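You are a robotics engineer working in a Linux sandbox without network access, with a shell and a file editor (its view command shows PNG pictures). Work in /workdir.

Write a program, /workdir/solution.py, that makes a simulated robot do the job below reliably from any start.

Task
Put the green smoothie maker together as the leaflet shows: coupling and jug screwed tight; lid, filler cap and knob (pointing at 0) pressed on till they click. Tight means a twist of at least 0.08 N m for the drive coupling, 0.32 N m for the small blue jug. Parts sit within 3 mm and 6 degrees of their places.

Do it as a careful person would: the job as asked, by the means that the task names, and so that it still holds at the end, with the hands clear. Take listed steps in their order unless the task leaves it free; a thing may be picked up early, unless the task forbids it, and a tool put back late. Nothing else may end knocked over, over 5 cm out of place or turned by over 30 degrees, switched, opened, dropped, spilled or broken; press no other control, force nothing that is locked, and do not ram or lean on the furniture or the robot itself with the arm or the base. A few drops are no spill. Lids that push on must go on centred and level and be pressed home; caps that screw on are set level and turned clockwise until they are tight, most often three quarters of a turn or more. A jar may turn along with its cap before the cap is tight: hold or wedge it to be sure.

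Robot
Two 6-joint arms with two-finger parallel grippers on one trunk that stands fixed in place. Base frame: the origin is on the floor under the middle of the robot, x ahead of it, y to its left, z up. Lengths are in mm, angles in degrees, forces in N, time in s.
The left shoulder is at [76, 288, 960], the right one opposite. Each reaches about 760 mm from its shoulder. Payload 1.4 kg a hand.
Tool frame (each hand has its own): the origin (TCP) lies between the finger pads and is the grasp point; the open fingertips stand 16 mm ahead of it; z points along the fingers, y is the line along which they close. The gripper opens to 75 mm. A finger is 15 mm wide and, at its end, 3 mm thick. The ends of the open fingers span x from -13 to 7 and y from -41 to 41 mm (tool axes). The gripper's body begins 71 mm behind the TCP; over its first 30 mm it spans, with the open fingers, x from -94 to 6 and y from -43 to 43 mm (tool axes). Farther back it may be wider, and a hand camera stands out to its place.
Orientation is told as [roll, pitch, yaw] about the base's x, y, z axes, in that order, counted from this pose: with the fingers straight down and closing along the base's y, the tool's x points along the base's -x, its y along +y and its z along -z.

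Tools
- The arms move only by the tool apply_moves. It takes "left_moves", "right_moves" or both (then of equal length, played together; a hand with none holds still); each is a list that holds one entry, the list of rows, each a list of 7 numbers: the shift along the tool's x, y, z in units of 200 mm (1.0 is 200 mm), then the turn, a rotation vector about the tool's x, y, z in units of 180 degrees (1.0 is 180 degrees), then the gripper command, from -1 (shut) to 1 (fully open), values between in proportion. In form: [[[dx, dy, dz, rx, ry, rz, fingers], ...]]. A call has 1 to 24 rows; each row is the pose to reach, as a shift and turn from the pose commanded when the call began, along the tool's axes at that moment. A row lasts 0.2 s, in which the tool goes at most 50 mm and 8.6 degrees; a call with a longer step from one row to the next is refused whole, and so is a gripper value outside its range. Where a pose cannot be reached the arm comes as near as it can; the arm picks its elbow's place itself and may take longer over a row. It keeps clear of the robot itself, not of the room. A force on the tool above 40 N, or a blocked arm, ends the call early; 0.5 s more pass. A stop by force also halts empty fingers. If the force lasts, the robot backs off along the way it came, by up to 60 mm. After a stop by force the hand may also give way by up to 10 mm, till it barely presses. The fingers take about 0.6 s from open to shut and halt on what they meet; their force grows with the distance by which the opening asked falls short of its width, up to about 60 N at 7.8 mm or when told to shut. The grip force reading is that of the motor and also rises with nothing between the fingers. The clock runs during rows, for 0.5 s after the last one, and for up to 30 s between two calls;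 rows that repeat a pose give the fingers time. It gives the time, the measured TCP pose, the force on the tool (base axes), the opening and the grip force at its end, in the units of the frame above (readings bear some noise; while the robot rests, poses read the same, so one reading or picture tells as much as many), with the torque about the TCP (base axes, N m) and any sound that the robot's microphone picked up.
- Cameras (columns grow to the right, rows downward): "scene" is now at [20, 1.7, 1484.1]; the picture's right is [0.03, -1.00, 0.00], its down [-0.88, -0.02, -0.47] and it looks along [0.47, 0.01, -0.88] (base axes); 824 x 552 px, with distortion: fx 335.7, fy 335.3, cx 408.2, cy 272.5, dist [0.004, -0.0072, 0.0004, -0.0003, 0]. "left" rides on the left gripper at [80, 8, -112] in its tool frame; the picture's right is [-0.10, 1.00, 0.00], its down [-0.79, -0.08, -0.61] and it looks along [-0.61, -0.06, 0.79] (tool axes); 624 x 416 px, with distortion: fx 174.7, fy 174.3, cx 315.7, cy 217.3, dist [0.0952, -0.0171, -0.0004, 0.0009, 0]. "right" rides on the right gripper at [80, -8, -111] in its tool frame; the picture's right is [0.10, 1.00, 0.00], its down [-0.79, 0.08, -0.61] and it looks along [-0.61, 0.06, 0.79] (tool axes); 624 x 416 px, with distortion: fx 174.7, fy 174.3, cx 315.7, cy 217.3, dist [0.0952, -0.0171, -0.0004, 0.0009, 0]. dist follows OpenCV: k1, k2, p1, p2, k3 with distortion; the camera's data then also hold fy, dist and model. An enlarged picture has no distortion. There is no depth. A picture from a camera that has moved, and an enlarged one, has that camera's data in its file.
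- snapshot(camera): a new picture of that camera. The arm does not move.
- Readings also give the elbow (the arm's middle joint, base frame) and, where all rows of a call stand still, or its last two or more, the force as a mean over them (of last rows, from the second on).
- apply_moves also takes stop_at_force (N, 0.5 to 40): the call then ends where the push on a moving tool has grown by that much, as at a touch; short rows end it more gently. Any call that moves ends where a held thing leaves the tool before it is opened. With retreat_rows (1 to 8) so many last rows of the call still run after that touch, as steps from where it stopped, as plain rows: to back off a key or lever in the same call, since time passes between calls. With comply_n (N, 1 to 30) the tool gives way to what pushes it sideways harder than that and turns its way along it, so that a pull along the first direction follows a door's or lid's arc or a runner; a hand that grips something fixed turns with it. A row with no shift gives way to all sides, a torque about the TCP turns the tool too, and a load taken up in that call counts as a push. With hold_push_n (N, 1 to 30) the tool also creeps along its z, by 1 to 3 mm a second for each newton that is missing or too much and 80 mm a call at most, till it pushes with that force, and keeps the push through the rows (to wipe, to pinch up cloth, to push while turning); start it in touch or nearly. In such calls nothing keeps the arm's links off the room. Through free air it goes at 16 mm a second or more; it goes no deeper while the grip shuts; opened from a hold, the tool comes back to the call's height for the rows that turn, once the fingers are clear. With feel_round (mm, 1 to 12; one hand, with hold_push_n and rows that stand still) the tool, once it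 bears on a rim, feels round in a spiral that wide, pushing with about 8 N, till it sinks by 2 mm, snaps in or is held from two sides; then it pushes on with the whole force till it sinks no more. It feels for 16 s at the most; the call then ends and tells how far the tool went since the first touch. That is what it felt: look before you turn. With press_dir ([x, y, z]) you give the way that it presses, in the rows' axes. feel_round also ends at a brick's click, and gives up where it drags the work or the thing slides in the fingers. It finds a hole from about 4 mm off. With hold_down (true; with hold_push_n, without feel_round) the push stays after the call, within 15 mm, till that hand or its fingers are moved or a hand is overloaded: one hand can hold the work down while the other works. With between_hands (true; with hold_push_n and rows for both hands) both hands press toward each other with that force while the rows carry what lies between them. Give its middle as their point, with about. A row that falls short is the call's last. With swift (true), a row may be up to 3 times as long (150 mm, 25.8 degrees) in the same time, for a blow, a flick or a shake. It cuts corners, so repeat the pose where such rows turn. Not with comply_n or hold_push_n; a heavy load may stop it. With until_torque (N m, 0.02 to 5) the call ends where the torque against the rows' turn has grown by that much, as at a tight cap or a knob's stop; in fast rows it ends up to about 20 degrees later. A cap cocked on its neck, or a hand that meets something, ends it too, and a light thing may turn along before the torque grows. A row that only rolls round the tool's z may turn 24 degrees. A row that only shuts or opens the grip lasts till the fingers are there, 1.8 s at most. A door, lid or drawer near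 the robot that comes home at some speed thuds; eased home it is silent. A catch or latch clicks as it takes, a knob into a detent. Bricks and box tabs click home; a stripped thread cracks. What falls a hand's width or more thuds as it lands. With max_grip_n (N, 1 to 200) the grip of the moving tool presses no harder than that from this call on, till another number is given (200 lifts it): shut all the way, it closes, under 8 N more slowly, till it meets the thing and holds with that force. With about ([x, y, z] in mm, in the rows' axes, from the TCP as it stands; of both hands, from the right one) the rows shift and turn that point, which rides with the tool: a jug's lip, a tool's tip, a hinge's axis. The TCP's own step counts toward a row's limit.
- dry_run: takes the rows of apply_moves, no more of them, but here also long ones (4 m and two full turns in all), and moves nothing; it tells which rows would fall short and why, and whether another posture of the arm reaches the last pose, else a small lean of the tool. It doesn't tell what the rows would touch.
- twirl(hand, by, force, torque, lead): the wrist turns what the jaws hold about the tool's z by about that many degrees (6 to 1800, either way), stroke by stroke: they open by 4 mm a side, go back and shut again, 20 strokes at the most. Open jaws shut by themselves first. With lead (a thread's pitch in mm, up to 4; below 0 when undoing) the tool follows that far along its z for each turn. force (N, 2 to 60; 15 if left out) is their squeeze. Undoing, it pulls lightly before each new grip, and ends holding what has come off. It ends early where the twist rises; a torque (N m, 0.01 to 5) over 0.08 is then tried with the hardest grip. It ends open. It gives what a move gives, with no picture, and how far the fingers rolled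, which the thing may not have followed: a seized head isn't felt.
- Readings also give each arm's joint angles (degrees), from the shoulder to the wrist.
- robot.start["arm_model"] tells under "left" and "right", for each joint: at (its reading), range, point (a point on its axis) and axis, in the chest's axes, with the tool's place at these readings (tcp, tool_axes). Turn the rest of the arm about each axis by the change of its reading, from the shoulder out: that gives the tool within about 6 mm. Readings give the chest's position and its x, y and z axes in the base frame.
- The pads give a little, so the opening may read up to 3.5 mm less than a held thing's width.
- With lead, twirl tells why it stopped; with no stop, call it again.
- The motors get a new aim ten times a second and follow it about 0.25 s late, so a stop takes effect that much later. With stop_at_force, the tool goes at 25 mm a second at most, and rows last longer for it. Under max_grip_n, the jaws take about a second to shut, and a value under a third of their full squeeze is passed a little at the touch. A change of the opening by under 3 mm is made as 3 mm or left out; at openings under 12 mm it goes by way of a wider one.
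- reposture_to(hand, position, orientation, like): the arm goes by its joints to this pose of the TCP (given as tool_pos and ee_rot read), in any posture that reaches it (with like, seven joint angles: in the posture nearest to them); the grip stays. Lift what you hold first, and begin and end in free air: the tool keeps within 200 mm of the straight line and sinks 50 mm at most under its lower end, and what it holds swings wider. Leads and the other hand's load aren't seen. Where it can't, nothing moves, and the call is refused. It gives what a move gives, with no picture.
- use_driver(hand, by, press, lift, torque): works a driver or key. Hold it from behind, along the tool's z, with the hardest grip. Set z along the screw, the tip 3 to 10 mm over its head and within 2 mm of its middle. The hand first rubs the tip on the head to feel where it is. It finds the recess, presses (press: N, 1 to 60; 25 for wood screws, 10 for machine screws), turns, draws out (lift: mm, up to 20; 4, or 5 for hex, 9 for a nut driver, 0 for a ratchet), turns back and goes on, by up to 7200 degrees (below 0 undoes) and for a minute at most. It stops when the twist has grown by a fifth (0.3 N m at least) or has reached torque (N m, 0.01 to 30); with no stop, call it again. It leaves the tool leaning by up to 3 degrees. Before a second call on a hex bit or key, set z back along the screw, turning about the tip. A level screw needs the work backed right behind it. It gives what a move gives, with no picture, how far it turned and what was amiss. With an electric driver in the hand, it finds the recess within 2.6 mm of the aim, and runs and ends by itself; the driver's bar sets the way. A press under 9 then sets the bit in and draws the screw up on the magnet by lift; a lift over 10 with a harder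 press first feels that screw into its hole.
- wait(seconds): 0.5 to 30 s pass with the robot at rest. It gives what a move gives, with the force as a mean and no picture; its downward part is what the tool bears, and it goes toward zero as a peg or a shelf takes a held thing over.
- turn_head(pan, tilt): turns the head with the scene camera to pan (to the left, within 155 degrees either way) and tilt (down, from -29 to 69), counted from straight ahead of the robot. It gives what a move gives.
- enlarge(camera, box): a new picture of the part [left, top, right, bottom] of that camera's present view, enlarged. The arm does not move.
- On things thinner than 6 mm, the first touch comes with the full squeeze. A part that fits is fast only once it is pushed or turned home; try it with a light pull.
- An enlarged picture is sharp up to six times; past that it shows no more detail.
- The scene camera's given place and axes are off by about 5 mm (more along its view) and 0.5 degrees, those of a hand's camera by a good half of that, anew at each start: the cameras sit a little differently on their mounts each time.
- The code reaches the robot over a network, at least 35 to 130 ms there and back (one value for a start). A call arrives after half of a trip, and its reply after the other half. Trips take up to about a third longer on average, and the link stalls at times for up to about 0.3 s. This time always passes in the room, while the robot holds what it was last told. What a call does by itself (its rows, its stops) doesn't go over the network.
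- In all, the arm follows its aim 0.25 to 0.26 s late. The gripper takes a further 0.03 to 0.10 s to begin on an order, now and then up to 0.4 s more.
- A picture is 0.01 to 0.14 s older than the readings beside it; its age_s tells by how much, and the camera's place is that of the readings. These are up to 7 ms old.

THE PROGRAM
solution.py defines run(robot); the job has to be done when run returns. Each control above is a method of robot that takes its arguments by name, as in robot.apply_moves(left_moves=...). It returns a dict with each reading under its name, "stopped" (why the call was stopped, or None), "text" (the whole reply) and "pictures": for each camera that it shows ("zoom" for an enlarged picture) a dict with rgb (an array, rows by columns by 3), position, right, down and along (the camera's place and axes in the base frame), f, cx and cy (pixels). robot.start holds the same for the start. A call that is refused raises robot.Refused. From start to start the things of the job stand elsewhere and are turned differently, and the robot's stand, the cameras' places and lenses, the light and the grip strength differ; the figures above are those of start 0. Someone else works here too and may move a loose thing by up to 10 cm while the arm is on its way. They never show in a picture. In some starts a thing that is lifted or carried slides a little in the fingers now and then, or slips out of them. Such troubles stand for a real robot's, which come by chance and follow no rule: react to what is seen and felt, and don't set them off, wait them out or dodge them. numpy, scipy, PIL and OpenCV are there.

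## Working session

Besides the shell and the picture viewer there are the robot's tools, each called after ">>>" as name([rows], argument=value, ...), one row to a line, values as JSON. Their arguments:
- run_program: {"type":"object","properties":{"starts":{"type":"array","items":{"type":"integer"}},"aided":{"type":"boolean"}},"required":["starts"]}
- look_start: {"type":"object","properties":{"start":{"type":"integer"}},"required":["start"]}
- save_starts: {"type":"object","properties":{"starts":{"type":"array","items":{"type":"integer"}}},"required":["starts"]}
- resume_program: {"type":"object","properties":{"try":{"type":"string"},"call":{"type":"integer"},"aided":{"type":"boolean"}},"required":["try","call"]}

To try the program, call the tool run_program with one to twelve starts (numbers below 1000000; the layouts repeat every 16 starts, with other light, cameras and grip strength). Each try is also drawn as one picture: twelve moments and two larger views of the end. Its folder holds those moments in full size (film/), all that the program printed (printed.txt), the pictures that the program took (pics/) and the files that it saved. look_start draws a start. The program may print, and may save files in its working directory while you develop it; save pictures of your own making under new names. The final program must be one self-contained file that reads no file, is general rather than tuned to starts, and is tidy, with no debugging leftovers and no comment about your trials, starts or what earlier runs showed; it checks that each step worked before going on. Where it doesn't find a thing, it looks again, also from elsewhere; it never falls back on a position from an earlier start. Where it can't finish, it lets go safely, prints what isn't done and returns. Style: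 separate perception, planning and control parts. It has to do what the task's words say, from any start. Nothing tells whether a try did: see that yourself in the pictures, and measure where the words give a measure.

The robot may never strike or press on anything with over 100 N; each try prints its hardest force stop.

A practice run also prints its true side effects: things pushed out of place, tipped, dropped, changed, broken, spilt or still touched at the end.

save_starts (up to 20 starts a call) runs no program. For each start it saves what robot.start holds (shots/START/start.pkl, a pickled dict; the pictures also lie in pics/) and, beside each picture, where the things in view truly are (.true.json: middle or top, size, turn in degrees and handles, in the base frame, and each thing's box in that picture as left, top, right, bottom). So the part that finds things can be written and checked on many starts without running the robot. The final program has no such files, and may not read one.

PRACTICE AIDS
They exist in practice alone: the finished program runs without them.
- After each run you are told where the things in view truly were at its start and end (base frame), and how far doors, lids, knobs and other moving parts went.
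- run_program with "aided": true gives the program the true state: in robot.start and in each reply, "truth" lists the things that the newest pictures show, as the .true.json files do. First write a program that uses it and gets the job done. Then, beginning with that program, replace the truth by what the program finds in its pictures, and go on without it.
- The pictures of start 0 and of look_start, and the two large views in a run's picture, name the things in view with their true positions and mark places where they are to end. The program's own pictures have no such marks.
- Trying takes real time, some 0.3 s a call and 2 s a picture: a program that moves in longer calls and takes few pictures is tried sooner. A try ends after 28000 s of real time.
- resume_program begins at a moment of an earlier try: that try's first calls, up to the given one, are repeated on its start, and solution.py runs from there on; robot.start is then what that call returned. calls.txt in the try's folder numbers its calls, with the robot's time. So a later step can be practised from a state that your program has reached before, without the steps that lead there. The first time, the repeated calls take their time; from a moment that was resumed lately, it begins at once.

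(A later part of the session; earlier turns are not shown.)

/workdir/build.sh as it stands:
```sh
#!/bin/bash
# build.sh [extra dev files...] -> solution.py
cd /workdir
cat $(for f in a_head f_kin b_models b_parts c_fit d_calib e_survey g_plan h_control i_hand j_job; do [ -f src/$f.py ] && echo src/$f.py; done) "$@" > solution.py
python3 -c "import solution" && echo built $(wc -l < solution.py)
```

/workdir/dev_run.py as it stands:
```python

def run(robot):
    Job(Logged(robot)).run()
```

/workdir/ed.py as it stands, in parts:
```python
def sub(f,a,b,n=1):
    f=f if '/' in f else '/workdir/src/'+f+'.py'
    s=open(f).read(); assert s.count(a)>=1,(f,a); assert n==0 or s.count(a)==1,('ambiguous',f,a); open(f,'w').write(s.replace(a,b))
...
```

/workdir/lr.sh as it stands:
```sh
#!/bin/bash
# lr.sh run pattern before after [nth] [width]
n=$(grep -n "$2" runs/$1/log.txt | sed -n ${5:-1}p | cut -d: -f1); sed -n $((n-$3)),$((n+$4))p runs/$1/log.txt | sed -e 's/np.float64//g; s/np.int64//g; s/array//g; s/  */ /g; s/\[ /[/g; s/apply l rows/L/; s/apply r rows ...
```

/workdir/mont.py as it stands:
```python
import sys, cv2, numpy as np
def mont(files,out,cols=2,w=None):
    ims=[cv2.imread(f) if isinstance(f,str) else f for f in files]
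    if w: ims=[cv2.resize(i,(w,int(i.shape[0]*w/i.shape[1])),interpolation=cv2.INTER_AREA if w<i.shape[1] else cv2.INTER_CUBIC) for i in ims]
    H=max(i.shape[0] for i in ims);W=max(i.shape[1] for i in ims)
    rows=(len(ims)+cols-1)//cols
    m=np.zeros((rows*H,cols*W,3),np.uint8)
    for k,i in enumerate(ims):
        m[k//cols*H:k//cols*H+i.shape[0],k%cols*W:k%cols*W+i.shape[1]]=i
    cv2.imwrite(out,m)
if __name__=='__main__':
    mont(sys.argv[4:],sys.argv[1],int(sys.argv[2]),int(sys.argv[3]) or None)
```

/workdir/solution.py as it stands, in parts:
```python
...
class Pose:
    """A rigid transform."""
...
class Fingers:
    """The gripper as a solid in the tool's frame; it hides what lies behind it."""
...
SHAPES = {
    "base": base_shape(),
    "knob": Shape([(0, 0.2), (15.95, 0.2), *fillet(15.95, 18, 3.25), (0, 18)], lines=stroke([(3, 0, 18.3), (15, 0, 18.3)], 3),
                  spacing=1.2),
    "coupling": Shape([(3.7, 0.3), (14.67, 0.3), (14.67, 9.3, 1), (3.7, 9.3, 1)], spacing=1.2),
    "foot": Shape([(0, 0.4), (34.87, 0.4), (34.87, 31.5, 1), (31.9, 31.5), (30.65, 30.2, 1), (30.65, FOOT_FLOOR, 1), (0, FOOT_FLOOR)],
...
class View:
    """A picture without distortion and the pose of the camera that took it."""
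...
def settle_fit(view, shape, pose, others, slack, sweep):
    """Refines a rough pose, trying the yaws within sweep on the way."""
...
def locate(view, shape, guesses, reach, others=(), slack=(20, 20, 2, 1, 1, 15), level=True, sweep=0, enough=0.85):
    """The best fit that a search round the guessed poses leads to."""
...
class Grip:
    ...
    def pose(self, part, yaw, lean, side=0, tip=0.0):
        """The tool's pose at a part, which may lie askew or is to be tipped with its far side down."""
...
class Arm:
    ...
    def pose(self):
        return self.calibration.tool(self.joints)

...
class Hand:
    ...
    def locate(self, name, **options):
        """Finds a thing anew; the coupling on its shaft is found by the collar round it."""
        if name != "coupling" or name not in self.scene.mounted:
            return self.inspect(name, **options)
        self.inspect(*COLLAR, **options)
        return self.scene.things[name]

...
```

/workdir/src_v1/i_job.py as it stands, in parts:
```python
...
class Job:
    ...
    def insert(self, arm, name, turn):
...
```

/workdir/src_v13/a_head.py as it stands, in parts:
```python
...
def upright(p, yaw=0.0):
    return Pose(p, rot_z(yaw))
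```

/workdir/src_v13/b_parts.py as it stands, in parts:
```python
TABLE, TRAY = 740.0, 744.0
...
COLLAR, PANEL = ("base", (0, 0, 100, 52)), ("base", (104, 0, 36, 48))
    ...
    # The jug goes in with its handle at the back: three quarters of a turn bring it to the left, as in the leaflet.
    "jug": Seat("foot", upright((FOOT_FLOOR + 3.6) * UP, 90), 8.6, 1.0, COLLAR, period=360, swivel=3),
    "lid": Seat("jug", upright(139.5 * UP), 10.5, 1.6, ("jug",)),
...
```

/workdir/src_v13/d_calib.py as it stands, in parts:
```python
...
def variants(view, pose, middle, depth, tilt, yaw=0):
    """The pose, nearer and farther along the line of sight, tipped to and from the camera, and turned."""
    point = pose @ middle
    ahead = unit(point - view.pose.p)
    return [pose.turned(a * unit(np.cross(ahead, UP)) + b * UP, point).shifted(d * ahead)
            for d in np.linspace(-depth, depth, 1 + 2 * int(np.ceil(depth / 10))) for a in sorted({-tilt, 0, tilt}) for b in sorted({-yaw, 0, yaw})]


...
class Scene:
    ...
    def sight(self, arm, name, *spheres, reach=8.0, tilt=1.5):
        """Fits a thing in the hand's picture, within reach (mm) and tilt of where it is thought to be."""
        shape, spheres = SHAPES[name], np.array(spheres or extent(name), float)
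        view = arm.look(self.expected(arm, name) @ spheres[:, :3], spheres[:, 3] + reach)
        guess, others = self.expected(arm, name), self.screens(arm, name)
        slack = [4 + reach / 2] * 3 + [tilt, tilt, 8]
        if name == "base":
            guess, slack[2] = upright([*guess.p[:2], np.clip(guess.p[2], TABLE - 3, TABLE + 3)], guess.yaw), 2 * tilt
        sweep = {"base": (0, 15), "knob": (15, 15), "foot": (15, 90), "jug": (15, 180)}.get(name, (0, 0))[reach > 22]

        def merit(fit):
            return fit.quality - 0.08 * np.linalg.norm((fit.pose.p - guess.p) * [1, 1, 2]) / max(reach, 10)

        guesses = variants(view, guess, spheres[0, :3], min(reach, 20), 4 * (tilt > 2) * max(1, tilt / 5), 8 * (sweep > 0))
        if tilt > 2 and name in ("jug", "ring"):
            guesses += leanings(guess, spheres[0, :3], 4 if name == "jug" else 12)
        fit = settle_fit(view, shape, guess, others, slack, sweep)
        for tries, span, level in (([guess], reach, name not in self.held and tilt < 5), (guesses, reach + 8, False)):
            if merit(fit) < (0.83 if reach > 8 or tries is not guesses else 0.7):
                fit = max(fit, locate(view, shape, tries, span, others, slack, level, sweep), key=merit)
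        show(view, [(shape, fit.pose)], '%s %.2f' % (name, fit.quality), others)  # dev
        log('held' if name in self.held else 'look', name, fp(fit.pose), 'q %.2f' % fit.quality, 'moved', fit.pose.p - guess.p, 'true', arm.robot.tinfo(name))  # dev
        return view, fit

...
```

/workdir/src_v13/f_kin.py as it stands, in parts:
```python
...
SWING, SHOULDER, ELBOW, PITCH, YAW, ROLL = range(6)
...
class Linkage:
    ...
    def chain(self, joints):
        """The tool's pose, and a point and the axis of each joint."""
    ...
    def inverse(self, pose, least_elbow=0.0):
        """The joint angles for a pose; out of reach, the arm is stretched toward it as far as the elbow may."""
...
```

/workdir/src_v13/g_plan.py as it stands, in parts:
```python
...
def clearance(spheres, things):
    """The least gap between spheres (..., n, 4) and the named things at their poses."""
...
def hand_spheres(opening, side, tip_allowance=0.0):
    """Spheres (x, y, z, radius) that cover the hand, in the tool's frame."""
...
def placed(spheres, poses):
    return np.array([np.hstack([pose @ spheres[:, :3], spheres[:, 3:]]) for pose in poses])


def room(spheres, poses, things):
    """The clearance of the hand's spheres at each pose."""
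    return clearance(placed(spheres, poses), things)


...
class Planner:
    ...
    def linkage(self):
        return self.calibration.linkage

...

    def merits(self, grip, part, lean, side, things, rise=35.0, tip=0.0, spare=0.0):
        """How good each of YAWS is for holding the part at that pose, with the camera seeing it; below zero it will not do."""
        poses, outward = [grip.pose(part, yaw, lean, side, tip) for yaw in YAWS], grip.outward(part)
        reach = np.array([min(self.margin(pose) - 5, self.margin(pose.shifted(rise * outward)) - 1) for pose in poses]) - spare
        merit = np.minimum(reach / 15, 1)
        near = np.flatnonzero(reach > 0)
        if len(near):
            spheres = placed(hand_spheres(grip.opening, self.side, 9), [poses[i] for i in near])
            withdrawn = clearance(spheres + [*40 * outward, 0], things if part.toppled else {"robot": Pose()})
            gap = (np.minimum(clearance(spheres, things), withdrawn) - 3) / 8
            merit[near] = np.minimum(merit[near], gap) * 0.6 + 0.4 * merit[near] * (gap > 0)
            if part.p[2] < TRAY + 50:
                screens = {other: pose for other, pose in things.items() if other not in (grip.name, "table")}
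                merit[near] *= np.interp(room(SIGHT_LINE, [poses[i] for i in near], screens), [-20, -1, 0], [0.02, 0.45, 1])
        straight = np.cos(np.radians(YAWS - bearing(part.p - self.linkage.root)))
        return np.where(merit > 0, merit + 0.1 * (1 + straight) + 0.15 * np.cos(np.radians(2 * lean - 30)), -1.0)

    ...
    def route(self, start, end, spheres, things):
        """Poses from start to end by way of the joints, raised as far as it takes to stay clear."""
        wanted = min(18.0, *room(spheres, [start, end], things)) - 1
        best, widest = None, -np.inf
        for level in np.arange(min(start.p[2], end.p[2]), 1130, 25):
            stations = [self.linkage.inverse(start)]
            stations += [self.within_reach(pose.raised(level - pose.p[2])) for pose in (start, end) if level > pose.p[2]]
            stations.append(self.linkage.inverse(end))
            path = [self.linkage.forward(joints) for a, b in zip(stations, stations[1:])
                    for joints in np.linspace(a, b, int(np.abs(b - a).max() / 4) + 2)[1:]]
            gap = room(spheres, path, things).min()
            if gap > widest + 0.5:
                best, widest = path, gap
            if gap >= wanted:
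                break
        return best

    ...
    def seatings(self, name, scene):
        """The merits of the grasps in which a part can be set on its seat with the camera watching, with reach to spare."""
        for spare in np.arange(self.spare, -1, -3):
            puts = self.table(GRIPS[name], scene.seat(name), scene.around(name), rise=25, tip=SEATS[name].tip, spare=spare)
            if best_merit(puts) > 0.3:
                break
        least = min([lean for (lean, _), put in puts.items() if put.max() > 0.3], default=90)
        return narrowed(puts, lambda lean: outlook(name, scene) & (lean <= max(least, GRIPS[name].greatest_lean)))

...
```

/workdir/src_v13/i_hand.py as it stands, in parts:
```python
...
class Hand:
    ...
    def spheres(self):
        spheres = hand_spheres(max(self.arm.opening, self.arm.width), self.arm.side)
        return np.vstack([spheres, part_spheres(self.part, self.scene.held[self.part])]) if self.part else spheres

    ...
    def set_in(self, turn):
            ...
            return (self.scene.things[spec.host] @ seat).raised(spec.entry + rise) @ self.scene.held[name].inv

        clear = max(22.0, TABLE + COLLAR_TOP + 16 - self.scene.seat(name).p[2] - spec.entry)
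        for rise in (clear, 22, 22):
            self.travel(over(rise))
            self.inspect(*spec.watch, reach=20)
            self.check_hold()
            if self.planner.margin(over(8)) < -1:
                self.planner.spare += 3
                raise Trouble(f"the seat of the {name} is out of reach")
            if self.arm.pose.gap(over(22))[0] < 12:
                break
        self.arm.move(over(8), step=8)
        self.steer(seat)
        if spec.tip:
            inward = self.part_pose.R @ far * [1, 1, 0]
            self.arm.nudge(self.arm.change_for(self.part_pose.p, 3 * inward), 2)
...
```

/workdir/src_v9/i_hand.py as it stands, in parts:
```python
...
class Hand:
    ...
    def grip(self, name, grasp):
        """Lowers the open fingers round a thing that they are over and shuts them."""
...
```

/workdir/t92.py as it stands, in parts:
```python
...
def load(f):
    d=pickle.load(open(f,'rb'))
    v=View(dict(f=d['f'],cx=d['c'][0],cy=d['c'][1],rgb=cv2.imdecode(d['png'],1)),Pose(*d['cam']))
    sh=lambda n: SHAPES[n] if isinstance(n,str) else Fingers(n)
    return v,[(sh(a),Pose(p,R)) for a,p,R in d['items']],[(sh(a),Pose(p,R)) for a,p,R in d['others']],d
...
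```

```bash
cd /workdir && cat src/f_kin.py
```

```text
# =============================================================================
# Geometry of the arms
# =============================================================================

SWING, SHOULDER, ELBOW, PITCH, YAW, ROLL = range(6)
JOINT_LOW = np.array([-140.0, -88, 28, -88, -88, -118])
JOINT_HIGH = np.array([140.0, 118, 175, 88, 88, 118])
UPPER_ARM, FOREARM, FOREARM_BEND = 264.0, np.hypot(245, 60), np.arctan2(60, 245)
WRIST, HAND, TCP_OFFSET = 74.0, 166.3, 44.0


def tool_axes(yaw, lean):
    """The tool with its closing line level, leaning so that the fingers point toward yaw."""
    return rot_z(yaw) @ rot([0, -lean, 0]) @ TOOL_DOWN


class Linkage:
    """One arm's joints: swing, shoulder, elbow, wrist pitch, wrist yaw and roll."""

    def __init__(self, side):
        self.root = np.array([60.0, 300.0 * side, 960.0])

    def chain(self, joints):
        """The tool's pose, and a point and the axis of each joint."""
        swing, shoulder, elbow, pitch, yaw, roll = np.radians(joints)
        out = np.array([np.cos(swing), np.sin(swing), 0])
        side = np.array([-np.sin(swing), np.cos(swing), 0])
        fore = shoulder + elbow - FOREARM_BEND
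        dip = shoulder + elbow + pitch - np.pi / 2
        ahead = np.cos(dip) * out - np.sin(dip) * UP
        under = -np.sin(dip) * out - np.cos(dip) * UP
        at_shoulder = self.root + 20 * out
        at_elbow = at_shoulder + UPPER_ARM * (np.sin(shoulder) * out + np.cos(shoulder) * UP)
        at_pitch = at_elbow + FOREARM * (np.sin(fore) * out + np.cos(fore) * UP)
        at_yaw = at_pitch + WRIST * ahead
        z = np.cos(yaw) * ahead + np.sin(yaw) * side
        level = np.cos(yaw) * side - np.sin(yaw) * ahead
        x, y = np.cos(roll) * under + np.sin(roll) * level, np.cos(roll) * level - np.sin(roll) * under
        pose = Pose(at_yaw + HAND * z + TCP_OFFSET * x, np.array([x, y, z]).T)
        points = np.array([self.root, at_shoulder, at_elbow, at_pitch, at_yaw, at_yaw])
        return pose, points, np.array([UP, side, side, side, -under, z])

    def forward(self, joints):
        return self.chain(joints)[0]

    def jacobian(self, joints, point):
        """Shift of a point in the hand (mm) and turn of the hand, for a radian of each joint."""
        _, points, axes = self.chain(joints)
        return np.vstack([np.cross(axes, point - points).T, axes.T])

    def inverse(self, pose, least_elbow=0.0):
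        """The joint angles for a pose; out of reach, the arm is stretched toward it as far as the elbow may."""
        x, z = pose.R[:, 0], pose.R[:, 2]
        wrist = pose.p - HAND * z - TCP_OFFSET * x - self.root
        swing = np.arctan2(wrist[1], wrist[0])
        out = np.array([np.cos(swing), np.sin(swing), 0])
        side = np.array([-np.sin(swing), np.cos(swing), 0])
        yaw = np.arcsin(np.clip(z @ side, -1, 1))
        dip = np.arctan2(-z[2], z @ out)
        r, h = wrist @ out - 20 - WRIST * np.cos(dip), wrist[2] + WRIST * np.sin(dip)
        bend = np.arccos(np.clip((r * r + h * h - UPPER_ARM ** 2 - FOREARM ** 2) / (2 * UPPER_ARM * FOREARM), -1, 1))
        bend = max(bend, np.radians(least_elbow) - FOREARM_BEND)
        shoulder = np.arctan2(r, h) - np.arctan2(FOREARM * np.sin(bend), UPPER_ARM + FOREARM * np.cos(bend))
        elbow = bend + FOREARM_BEND
        ahead = np.cos(dip) * out - np.sin(dip) * UP
        under = -np.sin(dip) * out - np.cos(dip) * UP
        roll = np.arctan2(x @ (np.cos(yaw) * side - np.sin(yaw) * ahead), x @ under)
        return np.degrees([swing, shoulder, elbow, dip - shoulder - elbow + np.pi / 2, yaw, roll])
```

```bash
cd /workdir/runs/061_start309 && grep -n -i "stop\|repost" calls.txt | head; ls film; awk '{print $1,$2,$4}' calls.txt | sed -n '520,640p' | awk '{printf "%s:%s:%s ", $1,$2,substr($3,1,3)}'; echo; ls pics | grep png | awk -F_ '$1>540 && $1<700' | tr '\n' ' '
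```

```text
520:520 578.8 s reposture_to
521:521 579.7 s reposture_to
553:553 615.8 s reposture_to
566:566 634.2 s reposture_to
567:567 635.0 s reposture_to
845:845 964.9 s reposture_to
846:846 965.8 s reposture_to
00_0s.png
01_30s.png
02_71s.png
03_120s.png
04_172s.png
05_239s.png
06_370s.png
07_506s.png
08_636s.png
09_743s.png
10_869s.png
11_966s.png
520:578.8:rep 521:579.7:rep 522:580.8:tur 523:580.9:sna 524:581.0:enl 525:581.3:enl 526:583.2:enl 527:583.7:enl 528:584.1:enl 529:584.4:enl 530:584.6:enl 531:594.0:app 532:595.4:app 533:595.5:enl 534:596.8:app 535:596.9:enl 536:598.0:app 537:598.9:app 538:599.7:app 539:600.9:app 540:601.0:enl 541:602.4:app 542:602.5:enl 543:605.9:app 544:606.0:enl 545:606.4:enl 546:608.6:app 547:608.7:enl 548:609.5:app 549:609.6:enl 550:610.0:enl 551:611.6:app 552:614.9:app 553:615.8:rep 554:617.2:app 555:618.4:app 556:619.8:app 557:621.0:app 558:621.8:app 559:622.6:app 560:623.5:app 561:624.3:app 562:625.3:app 563:626.3:app 564:631.7:app 565:633.4:app 566:634.2:rep 567:635.0:rep 568:636.1:tur 569:636.2:sna 570:636.3:enl 571:636.6:enl 572:638.4:enl 573:638.9:enl 574:639.4:enl 575:639.7:enl 576:639.9:enl 577:645.5:app 578:645.6:sna 579:645.9:enl 580:646.1:enl 581:651.5:app 582:651.6:enl 583:652.9:app 584:653.0:enl 585:654.1:app 586:655.0:app 587:655.8:app 588:656.6:app 589:657.5:app 590:658.3:app 591:659.1:app 592:660.5:app 593:660.6:enl 594:662.0:app 595:662.1:enl 596:665.5:app 597:665.6:enl 598:666.1:enl 599:667.4:app 600:667.5:enl 601:668.5:app 602:669.3:app 603:670.1:app 604:670.9:app 605:671.7:app 606:671.8:enl 607:672.1:enl 608:673.2:app 609:673.3:enl 610:674.4:app 611:675.2:app 612:676.3:app 613:677.1:app 614:678.1:app 615:679.5:app 616:680.5:app 617:683.3:app 618:683.5:enl 619:684.5:enl 620:685.3:app 621:685.4:enl 622:691.3:app 623:692.5:app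 624:697.7:app 625:697.8:enl 626:701.6:app 627:701.7:enl 628:703.7:app 629:703.8:enl 630:705.2:app 631:706.0:app 632:706.8:app 633:707.6:app 634:708.5:app 635:709.5:app 636:709.6:enl 637:711.0:app 638:711.1:enl 639:716.7:app 640:718.9:app 
545_zoom.png 546_zoom.png 548_zoom.png 550_zoom.png 558_zoom.png 560_zoom.png 567_scene.png 568_zoom.png 569_zoom.png 570_zoom.png 571_zoom.png 572_zoom.png 573_zoom.png 574_zoom.png 577_zoom.png 579_zoom.png 584_zoom.png 586_zoom.png 588_zoom.png 589_zoom.png 591_zoom.png 593_zoom.png 594_zoom.png 614_scene.png 615_zoom.png 616_zoom.png 617_zoom.png 618_zoom.png 619_zoom.png 620_zoom.png 621_zoom.png 623_left.png 624_zoom.png 625_zoom.png 627_zoom.png 629_zoom.png 638_zoom.png 640_zoom.png 642_zoom.png 643_zoom.png 645_zoom.png 652_zoom.png 653_zoom.png 655_zoom.png 664_zoom.png 665_zoom.png 667_zoom.png 671_zoom.png 673_zoom.png 675_zoom.png 683_zoom.png 685_zoom.png 688_zoom.png 689_zoom.png 691_zoom.png 
```

```bash
cd /workdir/runs/061_start309/pics && python3 ../../../mont.py /tmp/m.png 4 440 558_zoom.png 560_zoom.png 568_zoom.png 577_zoom.png 579_zoom.png 584_zoom.png 586_zoom.png 588_zoom.png 589_zoom.png 591_zoom.png 593_zoom.png 594_zoom.png 615_zoom.png 624_zoom.png 625_zoom.png 629_zoom.png; for f in 589 591 593 594; do python3 -c "
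import json;d=json.load(open('${f}_zoom.json'));print(d['position'],d['along'])"; done
```

```text
[404.4, -20.6, 954.0] [0.7194, -0.6255, -0.302]
[417.0, -23.2, 942.9] [0.7195, -0.6272, -0.2981]
[416.9, -21.8, 940.8] [0.7156, -0.627, -0.3077]
[416.9, -21.8, 940.8] [0.7156, -0.627, -0.3077]
```

View /tmp/m.png

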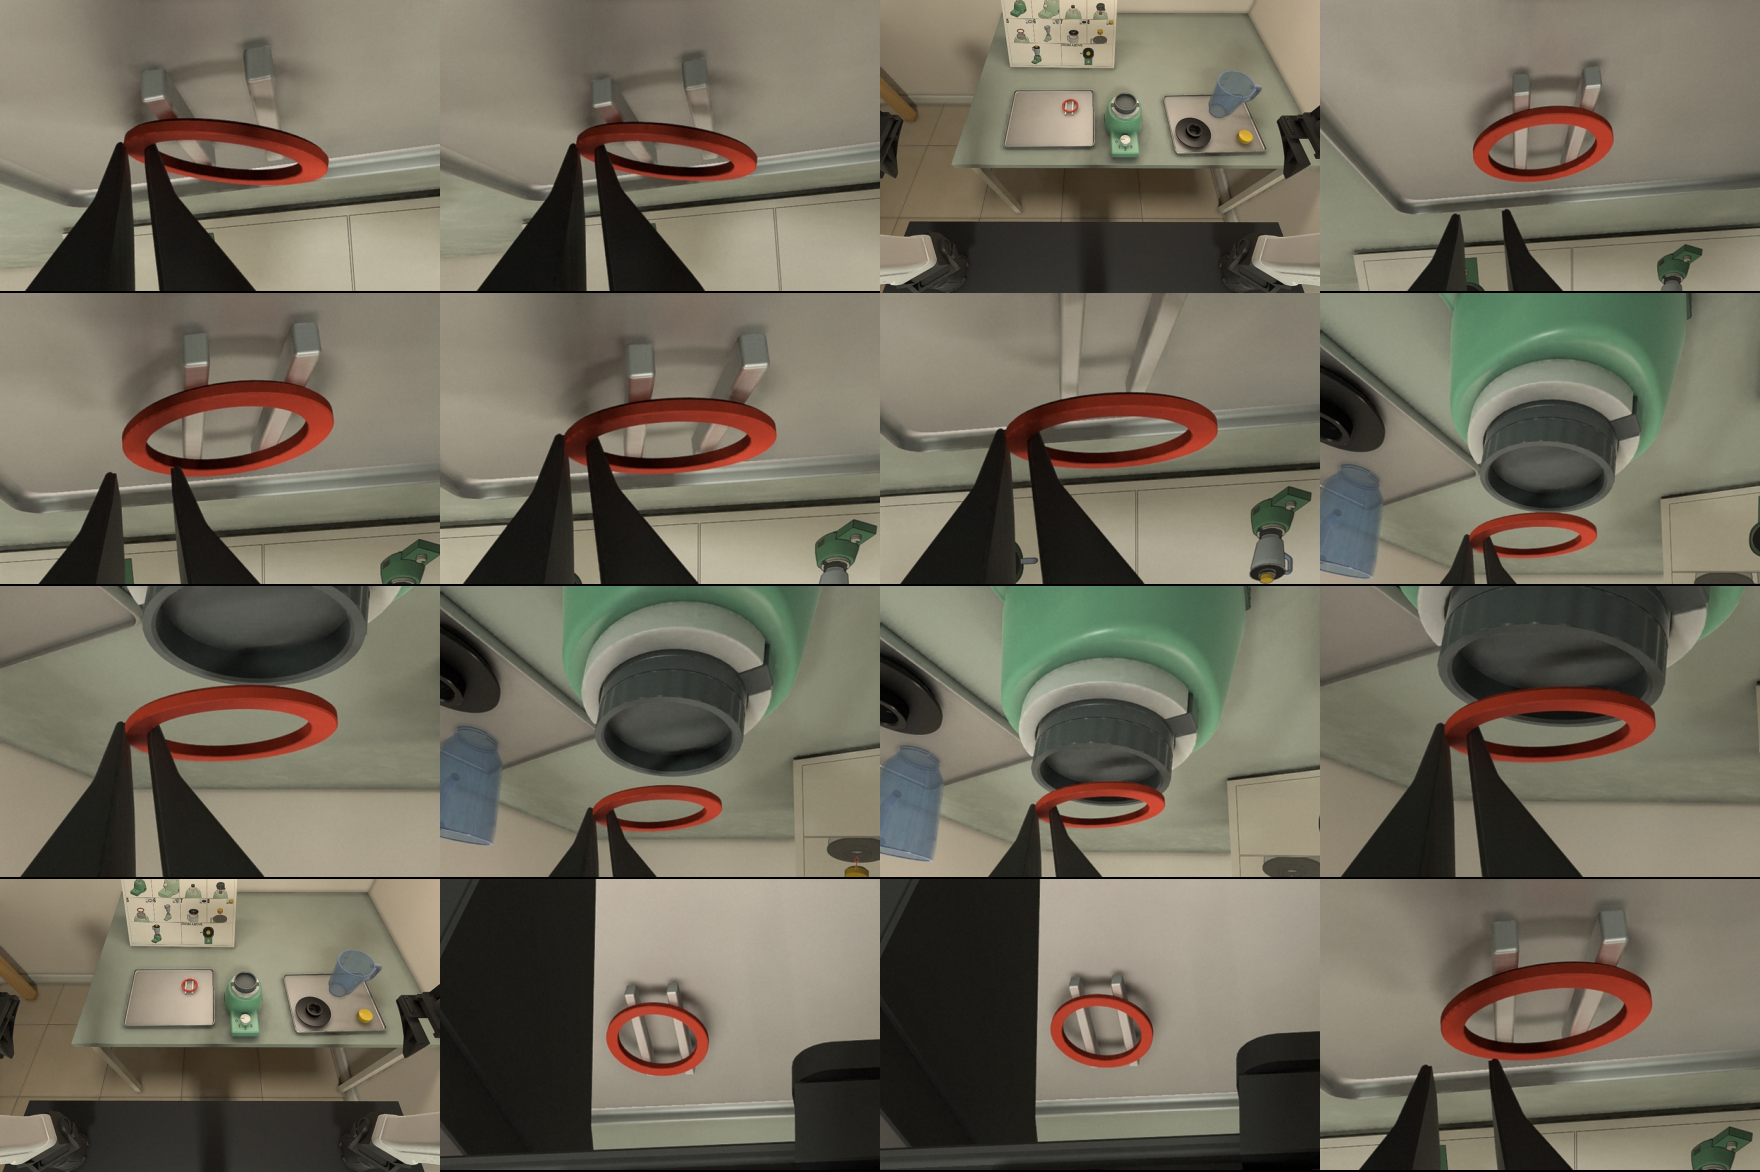

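```bash
cd /workdir && grep -l "leant\|forearm" runs/05[0-9]_*/log.txt runs/06*/log.txt; ./lr.sh 060_start288 "leant" 22 6 1 330
```

```text
runs/053_start256/log.txt
runs/060_start288/log.txt
find knob [557. 444.] [562.7 447.1 744. ] yaw -147.6 tilt 0.0 q 0.57 true knob [183. 162. 744.] yaw 65.0 tilt 0
find knob [845. 255.] [846.1 240.6 743.7] yaw 98.3 tilt 0.1 q 0.00 true knob [183. 162. 744.] yaw 65.0 tilt 0
find knob [752. 324.] [772.2 290.1 743.9] yaw 0.0 tilt 0.0 q 0.00 true knob [183. 162. 744.] yaw 65.0 tilt 0
find knob [389. -60.] [419.6 -71.7 744.1] yaw 2.0 tilt 0.0 q 0.00 true knob [183. 162. 744.] yaw 65.0 tilt 0
plan stop knob [248. 138. 744.] 2.124776874471337 ((5), (-35), 0) -40
plan stop knob [248. 186. 744.] 2.118802513934214 ((5), (-35), 0) -80
plan stop knob [260. 162. 744.] 2.1888809665660647 ((5), (-35), 0) -65
plan stop knob [248. 210. 744.] 1.9326284058131262 ((5), (-30), 0) -70
plan stop knob [272. 186. 744.] 2.1752017847986505 ((5), (-35), 0) -80
 #71 t83.2 L 16 p[192.2 157.7 799.2] F[-0.6 0.5 1. ] w43.9/0 
look knob [178. 159.9 749.3] yaw 63.7 tilt 0.1 q 0.93 moved [-3. -1. 5.3] true knob [183. 162. 744.] yaw 65.0 tilt 0
 #73 t84.0 L 1 p[177.9 154.2 782.3] F[0.4 0.3 -0.2] w43.9/0 
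look knob [177.2 159.3 748. ] yaw 64.2 tilt 0.2 q 0.84 moved [-0.8 -0.6 -1.4] true knob [183. 162. 744.] yaw 65.0 tilt 0
 #75 t85.4 L 3 p[176.4 156.1 764.3] F[-0.9 -0.8 -0.1] w43.9/0 
 #76 t86.2 L 1 p[177.7 155.1 761.8] F[-0.5 1. 0.6] w43.9/0 
 #77 t86.9 L 1 p[180.5 154.7 760.3] F[-0.7 0.7 0.5] w43.9/0 
 #78 t87.7 L 1 p[181.3 154.3 760.3] F[-0.2 0.6 0.3] w43.9/0 
reach knob [1.7 -0.6 -0. ]
 #79 t88.7 apply {'max_grip_n': 200} l rows 1 p[181.5 154.7 760.3] F[0.1 0.6 0.2] w30.4/60 
look knob [177.7 158.8 748.8] yaw 65.0 tilt 0.2 q 0.87 moved [0.4 -0.5 0.9] true knob [183. 161. 744.] yaw 66.0 tilt 0
 #81 t89.9 L 3 p[180.9 155.7 785.1] F[2.1 -0.5 -1.4] w30.4/60 
held knob [177.5 159.8 772.4] yaw 66.0 tilt 0.3 q 0.93 moved [-0. -0.2 -0.7] true knob [182. 161. 768.] yaw 66.0 tilt 0
 #83 t92.3 L 9 p[241.1 131.2 776.5] F[0.8 0. 0.3] w30.4/60 the left forearm leant on something, up to 19 N | stopped in row 9 (left hand): the arm was blocked; the commanded pose is now the measured one
 #84 t93.1 repos {'hand': 'left', 'position': [241.1, 131.2, 776.5], 'orientation': [-2.6, 30.4, -34.2], 'like': [38.9, 49.1, 0.0, 97.4, 63.6, 85.0, 4.1]} l rows 0 p[241.2 131.6 776.7] F[0. 0. 0.2] w30.4/60 
TROUBLE knob stopped in row 9 (left hand): the arm was blocked
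 #85 t94.5 L 4 p[241. 132. 790.9] F[0.7 -0.3 -0.7] w30.4/60 
 #86 t96.7 L 8 p[180.7 157.4 781.8] F[0.5 -1.2 -0.6] w30.4/60 
 #87 t97.8 L 3 p[179.5 156.2 763.3] F[0.2 0. -0.2] w30.4/60 
 #88 t99.0 L 3 p[173.1 159.2 759.8] F[0.4 0.3 3. ] w30.4/60 
```

```bash
cd /workdir && ./lr.sh 053_start256 "leant" 8 3 1 330; ls runs/060_start288/film; grep -n "^8[0-9] " runs/060_start288/calls.txt; grep -n "leant" -r runs/060_start288/*.txt | cut -c1-200
```

```text
 #77 t86.2 L 1 p[179.8 155.6 760.2] F[0.7 0. -0.9] w44.1/0 
 #78 t87.0 L 1 p[180.6 155.5 760.6] F[-0.7 0.4 -0.6] w44.1/0 
reach knob [0.3 0.1 0.5]
 #79 t88.0 apply {'max_grip_n': 200} l rows 1 p[180.9 155.7 760.6] F[-0.4 0.7 0. ] w30.2/60 
look knob [177.7 160. 749.4] yaw 64.3 tilt 0.7 q 0.88 moved [0.1 -0.1 1.1] true knob [183. 161. 744.] yaw 65.0 tilt 0
 #81 t89.3 L 3 p[181. 155.2 785.5] F[0.5 -0.3 -0.6] w30.2/60 
held knob [178.2 159.7 773.8] yaw 64.4 tilt 0.8 q 0.88 moved [0. 0. -0.] true knob [183. 161. 768.] yaw 65.0 tilt 0
 #83 t92.0 L 10 p[247.9 146.3 772.5] F[-0.6 0.7 0.3] w30.2/60 
 #84 t93.1 L 3 p[247. 146.9 767.2] F[-1.6 1.1 1.5] w30.2/60 the left forearm leant on something, up to 8 N
 #85 t94.3 L 3 p[246.2 148.9 771. ] F[-2.1 2. 3.2] w30.2/60 the left forearm leant on something, up to 9 N
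 #86 t95.0 L 1 p[246.1 148.8 773. ] F[-0.2 1.5 0.1] w30.2/60 the left forearm leant on something, up to 9 N
 #87 t96.0 L 1 p[246.3 149.1 774. ] F[-0.6 -1.3 0.8] w44.3/0 
00_0s.png
01_29s.png
02_70s.png
03_109s.png
04_147s.png
05_208s.png
06_288s.png
07_402s.png
08_559s.png
09_637s.png
10_746s.png
11_872s.png
80:80 88.7 s enlarge
81:81 89.9 s apply_moves
82:82 90.0 s enlarge
83:83 92.3 s apply_moves
84:84 93.1 s reposture_to
85:85 94.5 s apply_moves
86:86 96.7 s apply_moves
87:87 97.8 s apply_moves
88:88 99.0 s apply_moves
89:89 99.8 s apply_moves
runs/060_start288/log.txt:93:  #83 t92.3 apply  l rows 9 p[241.1 131.2 776.5] F[0.8 0.  0.3] T[0.01, 0.01, 0.0] w30.4/60 the left forearm leant on something, up to 19 N | stopped in row 9 (left hand):
```

```bash
cd /workdir && ls runs/053_start256/dbg/*.jpg | sed -n '20,32p'; python3 mont.py /tmp/m.png 2 820 runs/053_start256/film/02*.png runs/053_start256/film/03*.png runs/060_start288/film/02_70s.png runs/060_start288/film/03_109s.png; ls runs/053_start256/film
```

```text
runs/053_start256/dbg/020_base.jpg
runs/053_start256/dbg/021_base.jpg
runs/053_start256/dbg/022_base.jpg
runs/053_start256/dbg/023_base.jpg
runs/053_start256/dbg/024_base.jpg
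runs/053_start256/dbg/025_base.jpg
runs/053_start256/dbg/026_findknob.jpg
runs/053_start256/dbg/027_findbase.jpg
runs/053_start256/dbg/028_findjug.jpg
runs/053_start256/dbg/029_findlid.jpg
runs/053_start256/dbg/030_findcap.jpg
runs/053_start256/dbg/031_findring.jpg
runs/053_start256/dbg/032_findfoot.jpg
00_0s.png
01_29s.png
02_69s.png
03_107s.png
04_152s.png
05_209s.png
06_332s.png
07_457s.png
08_589s.png
09_692s.png
10_814s.png
11_927s.png
```

View /tmp/m.png

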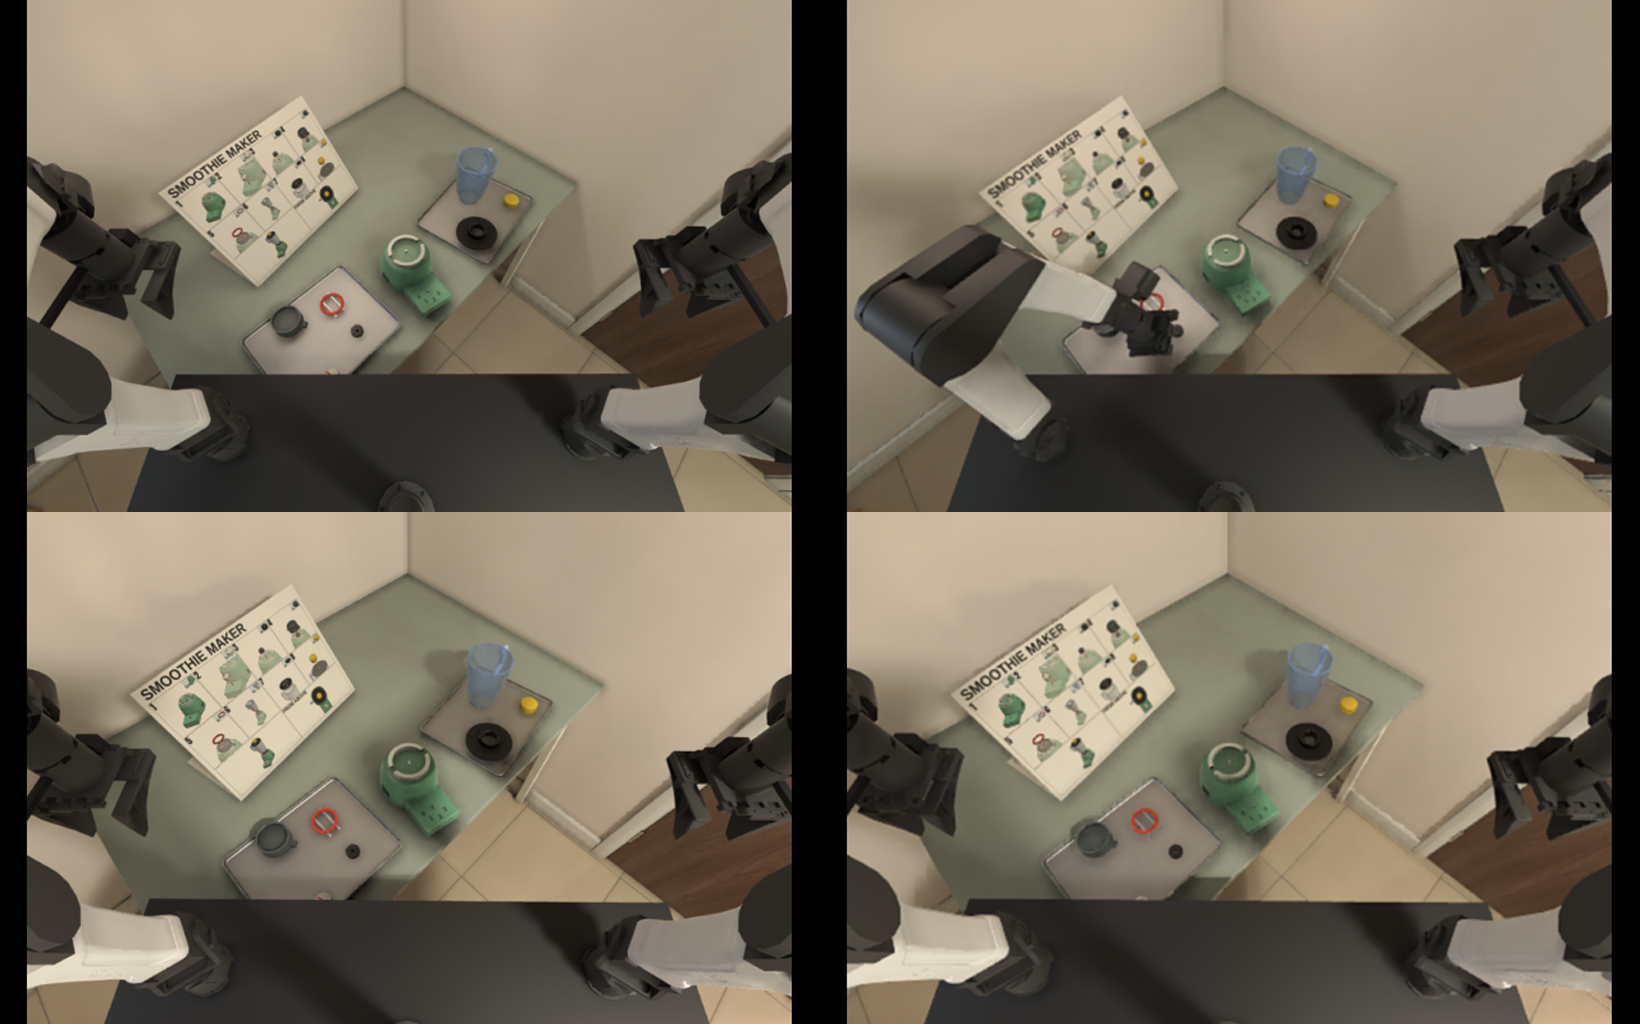

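```bash
cd /workdir && cat > /tmp/p1.py <<'EOF'
import sys; sys.path.insert(0,'/workdir')
from ed import *
sub('d_calib', '''        slack = [4 + reach / 2] * 3 + [tilt, tilt, 8]
        if name == "base":
            guess, slack[2] = upright([*guess.p[:2], np.clip(guess.p[2], TABLE - 3, TABLE + 3)], guess.yaw), 2 * tilt
''', '''        slack = [4 + reach / 2] * 3 + [tilt, tilt, 8]
        # Behind the jug too little of the base shows to tell how far away it is.
        shaded = name == "base" and "jug" in self.held
        if name == "base":
            level, slack[2] = (TABLE, 0.8) if shaded else (np.clip(guess.p[2], TABLE - 3, TABLE + 3), 2 * tilt)
            guess = upright([*guess.p[:2], level], guess.yaw)
''')
sub('d_calib', '''variants(view, guess, spheres[0, :3], min(reach, 20), 4''', '''variants(view, guess, spheres[0, :3], 0 if shaded else min(reach, 20), 4''')
sub('d_calib', '''(guesses, reach + 8, False)):''', '''(guesses, reach + 8, shaded)):''')
sub('b_parts', '''90), 8.6, 1.0, COLLAR, period=360''', '''90), 9.2, 1.0, COLLAR, period=360''')
sub('g_plan', '''    def merits(self, grip''', '''    def covering(self, spheres, poses):
        """The hand's spheres at each pose, and one more for the motor that stands out from the wrist."""
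        chains = [self.linkage.chain(self.linkage.inverse(pose)) for pose in poses]
        motors = [[[*(points[YAW] + 65 * axes[YAW]), 36]] for _, points, axes in chains]
        return np.concatenate([placed(spheres, poses), motors], axis=1)

    def merits(self, grip''')
sub('g_plan', '''spheres = placed(hand_spheres(grip.opening, self.side, 9), [poses[i] for i in near])''', '''spheres = self.covering(hand_spheres(grip.opening, self.side, 9), [poses[i] for i in near])''')
sub('g_plan', '''wanted = min(18.0, *room(spheres, [start, end], things)) - 1''', '''wanted = min(18.0, *clearance(self.covering(spheres, [start, end]), things)) - 1''')
sub('g_plan', '''gap = room(spheres, path, things).min()''', '''gap = clearance(self.covering(spheres, path), things).min()''')
sub('g_plan', '''for spare in np.arange(self.spare, -1, -3):''', '''for spare in np.arange(self.spare + 6 * (name == "ring"), -1, -3):''')
sub('i_hand', '''self.planner.spare += 3''', '''self.planner.spare += 6''')
EOF
python3 /tmp/p1.py && grep -n "def variants" -A8 src/d_calib.py | head -12; cat ed.py; ./build.sh harness.py dev_run.py
```

```text
23:def variants(view, pose, middle, depth, tilt, yaw=0):
24-    """The pose, nearer and farther along the line of sight, tipped to and from the camera, and turned."""
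25-    point = pose @ middle
26-    ahead = unit(point - view.pose.p)
27-    return [pose.turned(a * unit(np.cross(ahead, UP)) + b * UP, point).shifted(d * ahead)
28-            for d in np.linspace(-depth, depth, 1 + 2 * int(np.ceil(depth / 10))) for a in sorted({-tilt, 0, tilt}) for b in sorted({-yaw, 0, yaw})]
29-
30-
31-def leanings(pose, middle, tilt):
def sub(f,a,b,n=1):
    f=f if '/' in f else '/workdir/src/'+f+'.py'
    s=open(f).read(); assert s.count(a)>=1,(f,a); assert n==0 or s.count(a)==1,('ambiguous',f,a); open(f,'w').write(s.replace(a,b))
def cut(f,a,b,new):
    "replace from the line starting with a up to (not including) b"
    f='/workdir/src/'+f+'.py'; s=open(f).read(); i=s.index(a); j=s.index(b,i+len(a)) if b else len(s); open(f,'w').write(s[:i]+new+s[j:])
built 2478
```

```bash
cd /workdir && python3 - <<'EOF'
import sys; sys.path.insert(0,'/workdir')
from ed import *
sub('d_calib', 'level, slack[2] = (TABLE', 'height, slack[2] = (TABLE')
sub('d_calib', 'upright([*guess.p[:2], level], guess.yaw)', 'upright([*guess.p[:2], height], guess.yaw)')
EOF
./build.sh harness.py dev_run.py; grep -l "dbg.*pkl\|\.pkl" t9*.py | head; cat > t99.py <<'EOF'
from solution import *
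import glob,pickle
def load(f):
    d=pickle.load(open(f,'rb'))
    v=View(dict(f=d['f'],cx=d['c'][0],cy=d['c'][1],rgb=cv2.imdecode(d['png'],1)),Pose(*d['cam']))
    oth=[(SHAPES[n] if isinstance(n,str) else Fingers(n),Pose(p,R)) for n,p,R in d['others']]
    return v,Pose(*d['items'][0][1:]),oth,[n for n,_,_ in d['others']]
for run,g0 in (('062_start301',upright([507.9,8.6,740],-179)),('059_start269',upright([521.5,2.7,740],179))):
    g=g0; first=True
    for f in sorted(glob.glob('runs/%s/dbg/*_base.pkl'%run)):
        v,old,oth,names=load(f)
        if 'jug' not in names: continue
        reach=20 if first else 6; first=False
        slack=[4+reach/2]*2+[0.8,1.5,1.5,8]
        fit=settle_fit(v,SHAPES['base'],g,oth,slack,0)
        f2=locate(v,SHAPES['base'],[g],reach,oth,slack,True,0)
        print(f[-12:],'old',old.p,'new',fit.pose.p,'q %.2f'%fit.quality,'loc',f2.pose.p,'%.2f'%f2.quality)
        b=max(fit,f2,key=lambda f:f.quality); g=upright([*b.pose.p[:2],740],b.pose.yaw)
EOF
python3 t99.py
```

```text
built 2478
t92.py
t93.py
121_base.pkl old [514.6  19.6 728.8] new [513.1  13.  740.2] q 0.73 loc [513.2  13.1 740.2] 0.73
123_base.pkl old [512.8  14.2 737. ] new [512.6  12.  740.1] q 0.65 loc [512.7  12.4 740.1] 0.67
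125_base.pkl old [513.4  14.3 737. ] new [513.1  12.2 740.1] q 0.77 loc [513.1  12.4 740.1] 0.75
127_base.pkl old [512.7  13.7 736.7] new [512.3  11.2 740.2] q 0.83 loc [512.3  11.4 740.2] 0.83
129_base.pkl old [512.8  13.3 737.1] new [512.2  11.2 739.9] q 0.82 loc [512.3  11.4 739.9] 0.81
131_base.pkl old [512.5  13.4 737.6] new [512.2  11.4 740.2] q 0.81 loc [512.1  11.5 740.2] 0.83
133_base.pkl old [512.3  12.8 738.2] new [512.2  11.3 740. ] q 0.83 loc [512.2  11.5 740. ] 0.83
139_base.pkl old [527.4  13.9 730.3] new [526.6   7.9 740.2] q 0.77 loc [526.8   7.9 740.2] 0.77
141_base.pkl old [526.8   9.7 736.6] new [526.8   7.4 740. ] q 0.90 loc [526.7   7.6 740. ] 0.91
143_base.pkl old [526.7   9.  737. ] new [526.9   6.6 740.1] q 0.83 loc [526.8   6.6 740.2] 0.84
145_base.pkl old [526.1   7.9 737.5] new [525.7   6.1 739.9] q 0.84 loc [525.6   6.  739.9] 0.84
147_base.pkl old [526.3   8.2 737.5] new [526.    6.2 740.1] q 0.88 loc [526.    6.3 740.1] 0.88
149_base.pkl old [526.6   8.5 737.6] new [526.    6.6 740.2] q 0.89 loc [526.1   6.8 740.1] 0.87
151_base.pkl old [526.3   8.3 738.2] new [526.2   6.7 740.3] q 0.85 loc [526.3   6.8 740.3] 0.86
153_base.pkl old [526.    7.5 740.2] new [526.1   7.4 740.2] q 0.85 loc [526.1   7.6 740.1] 0.86
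```

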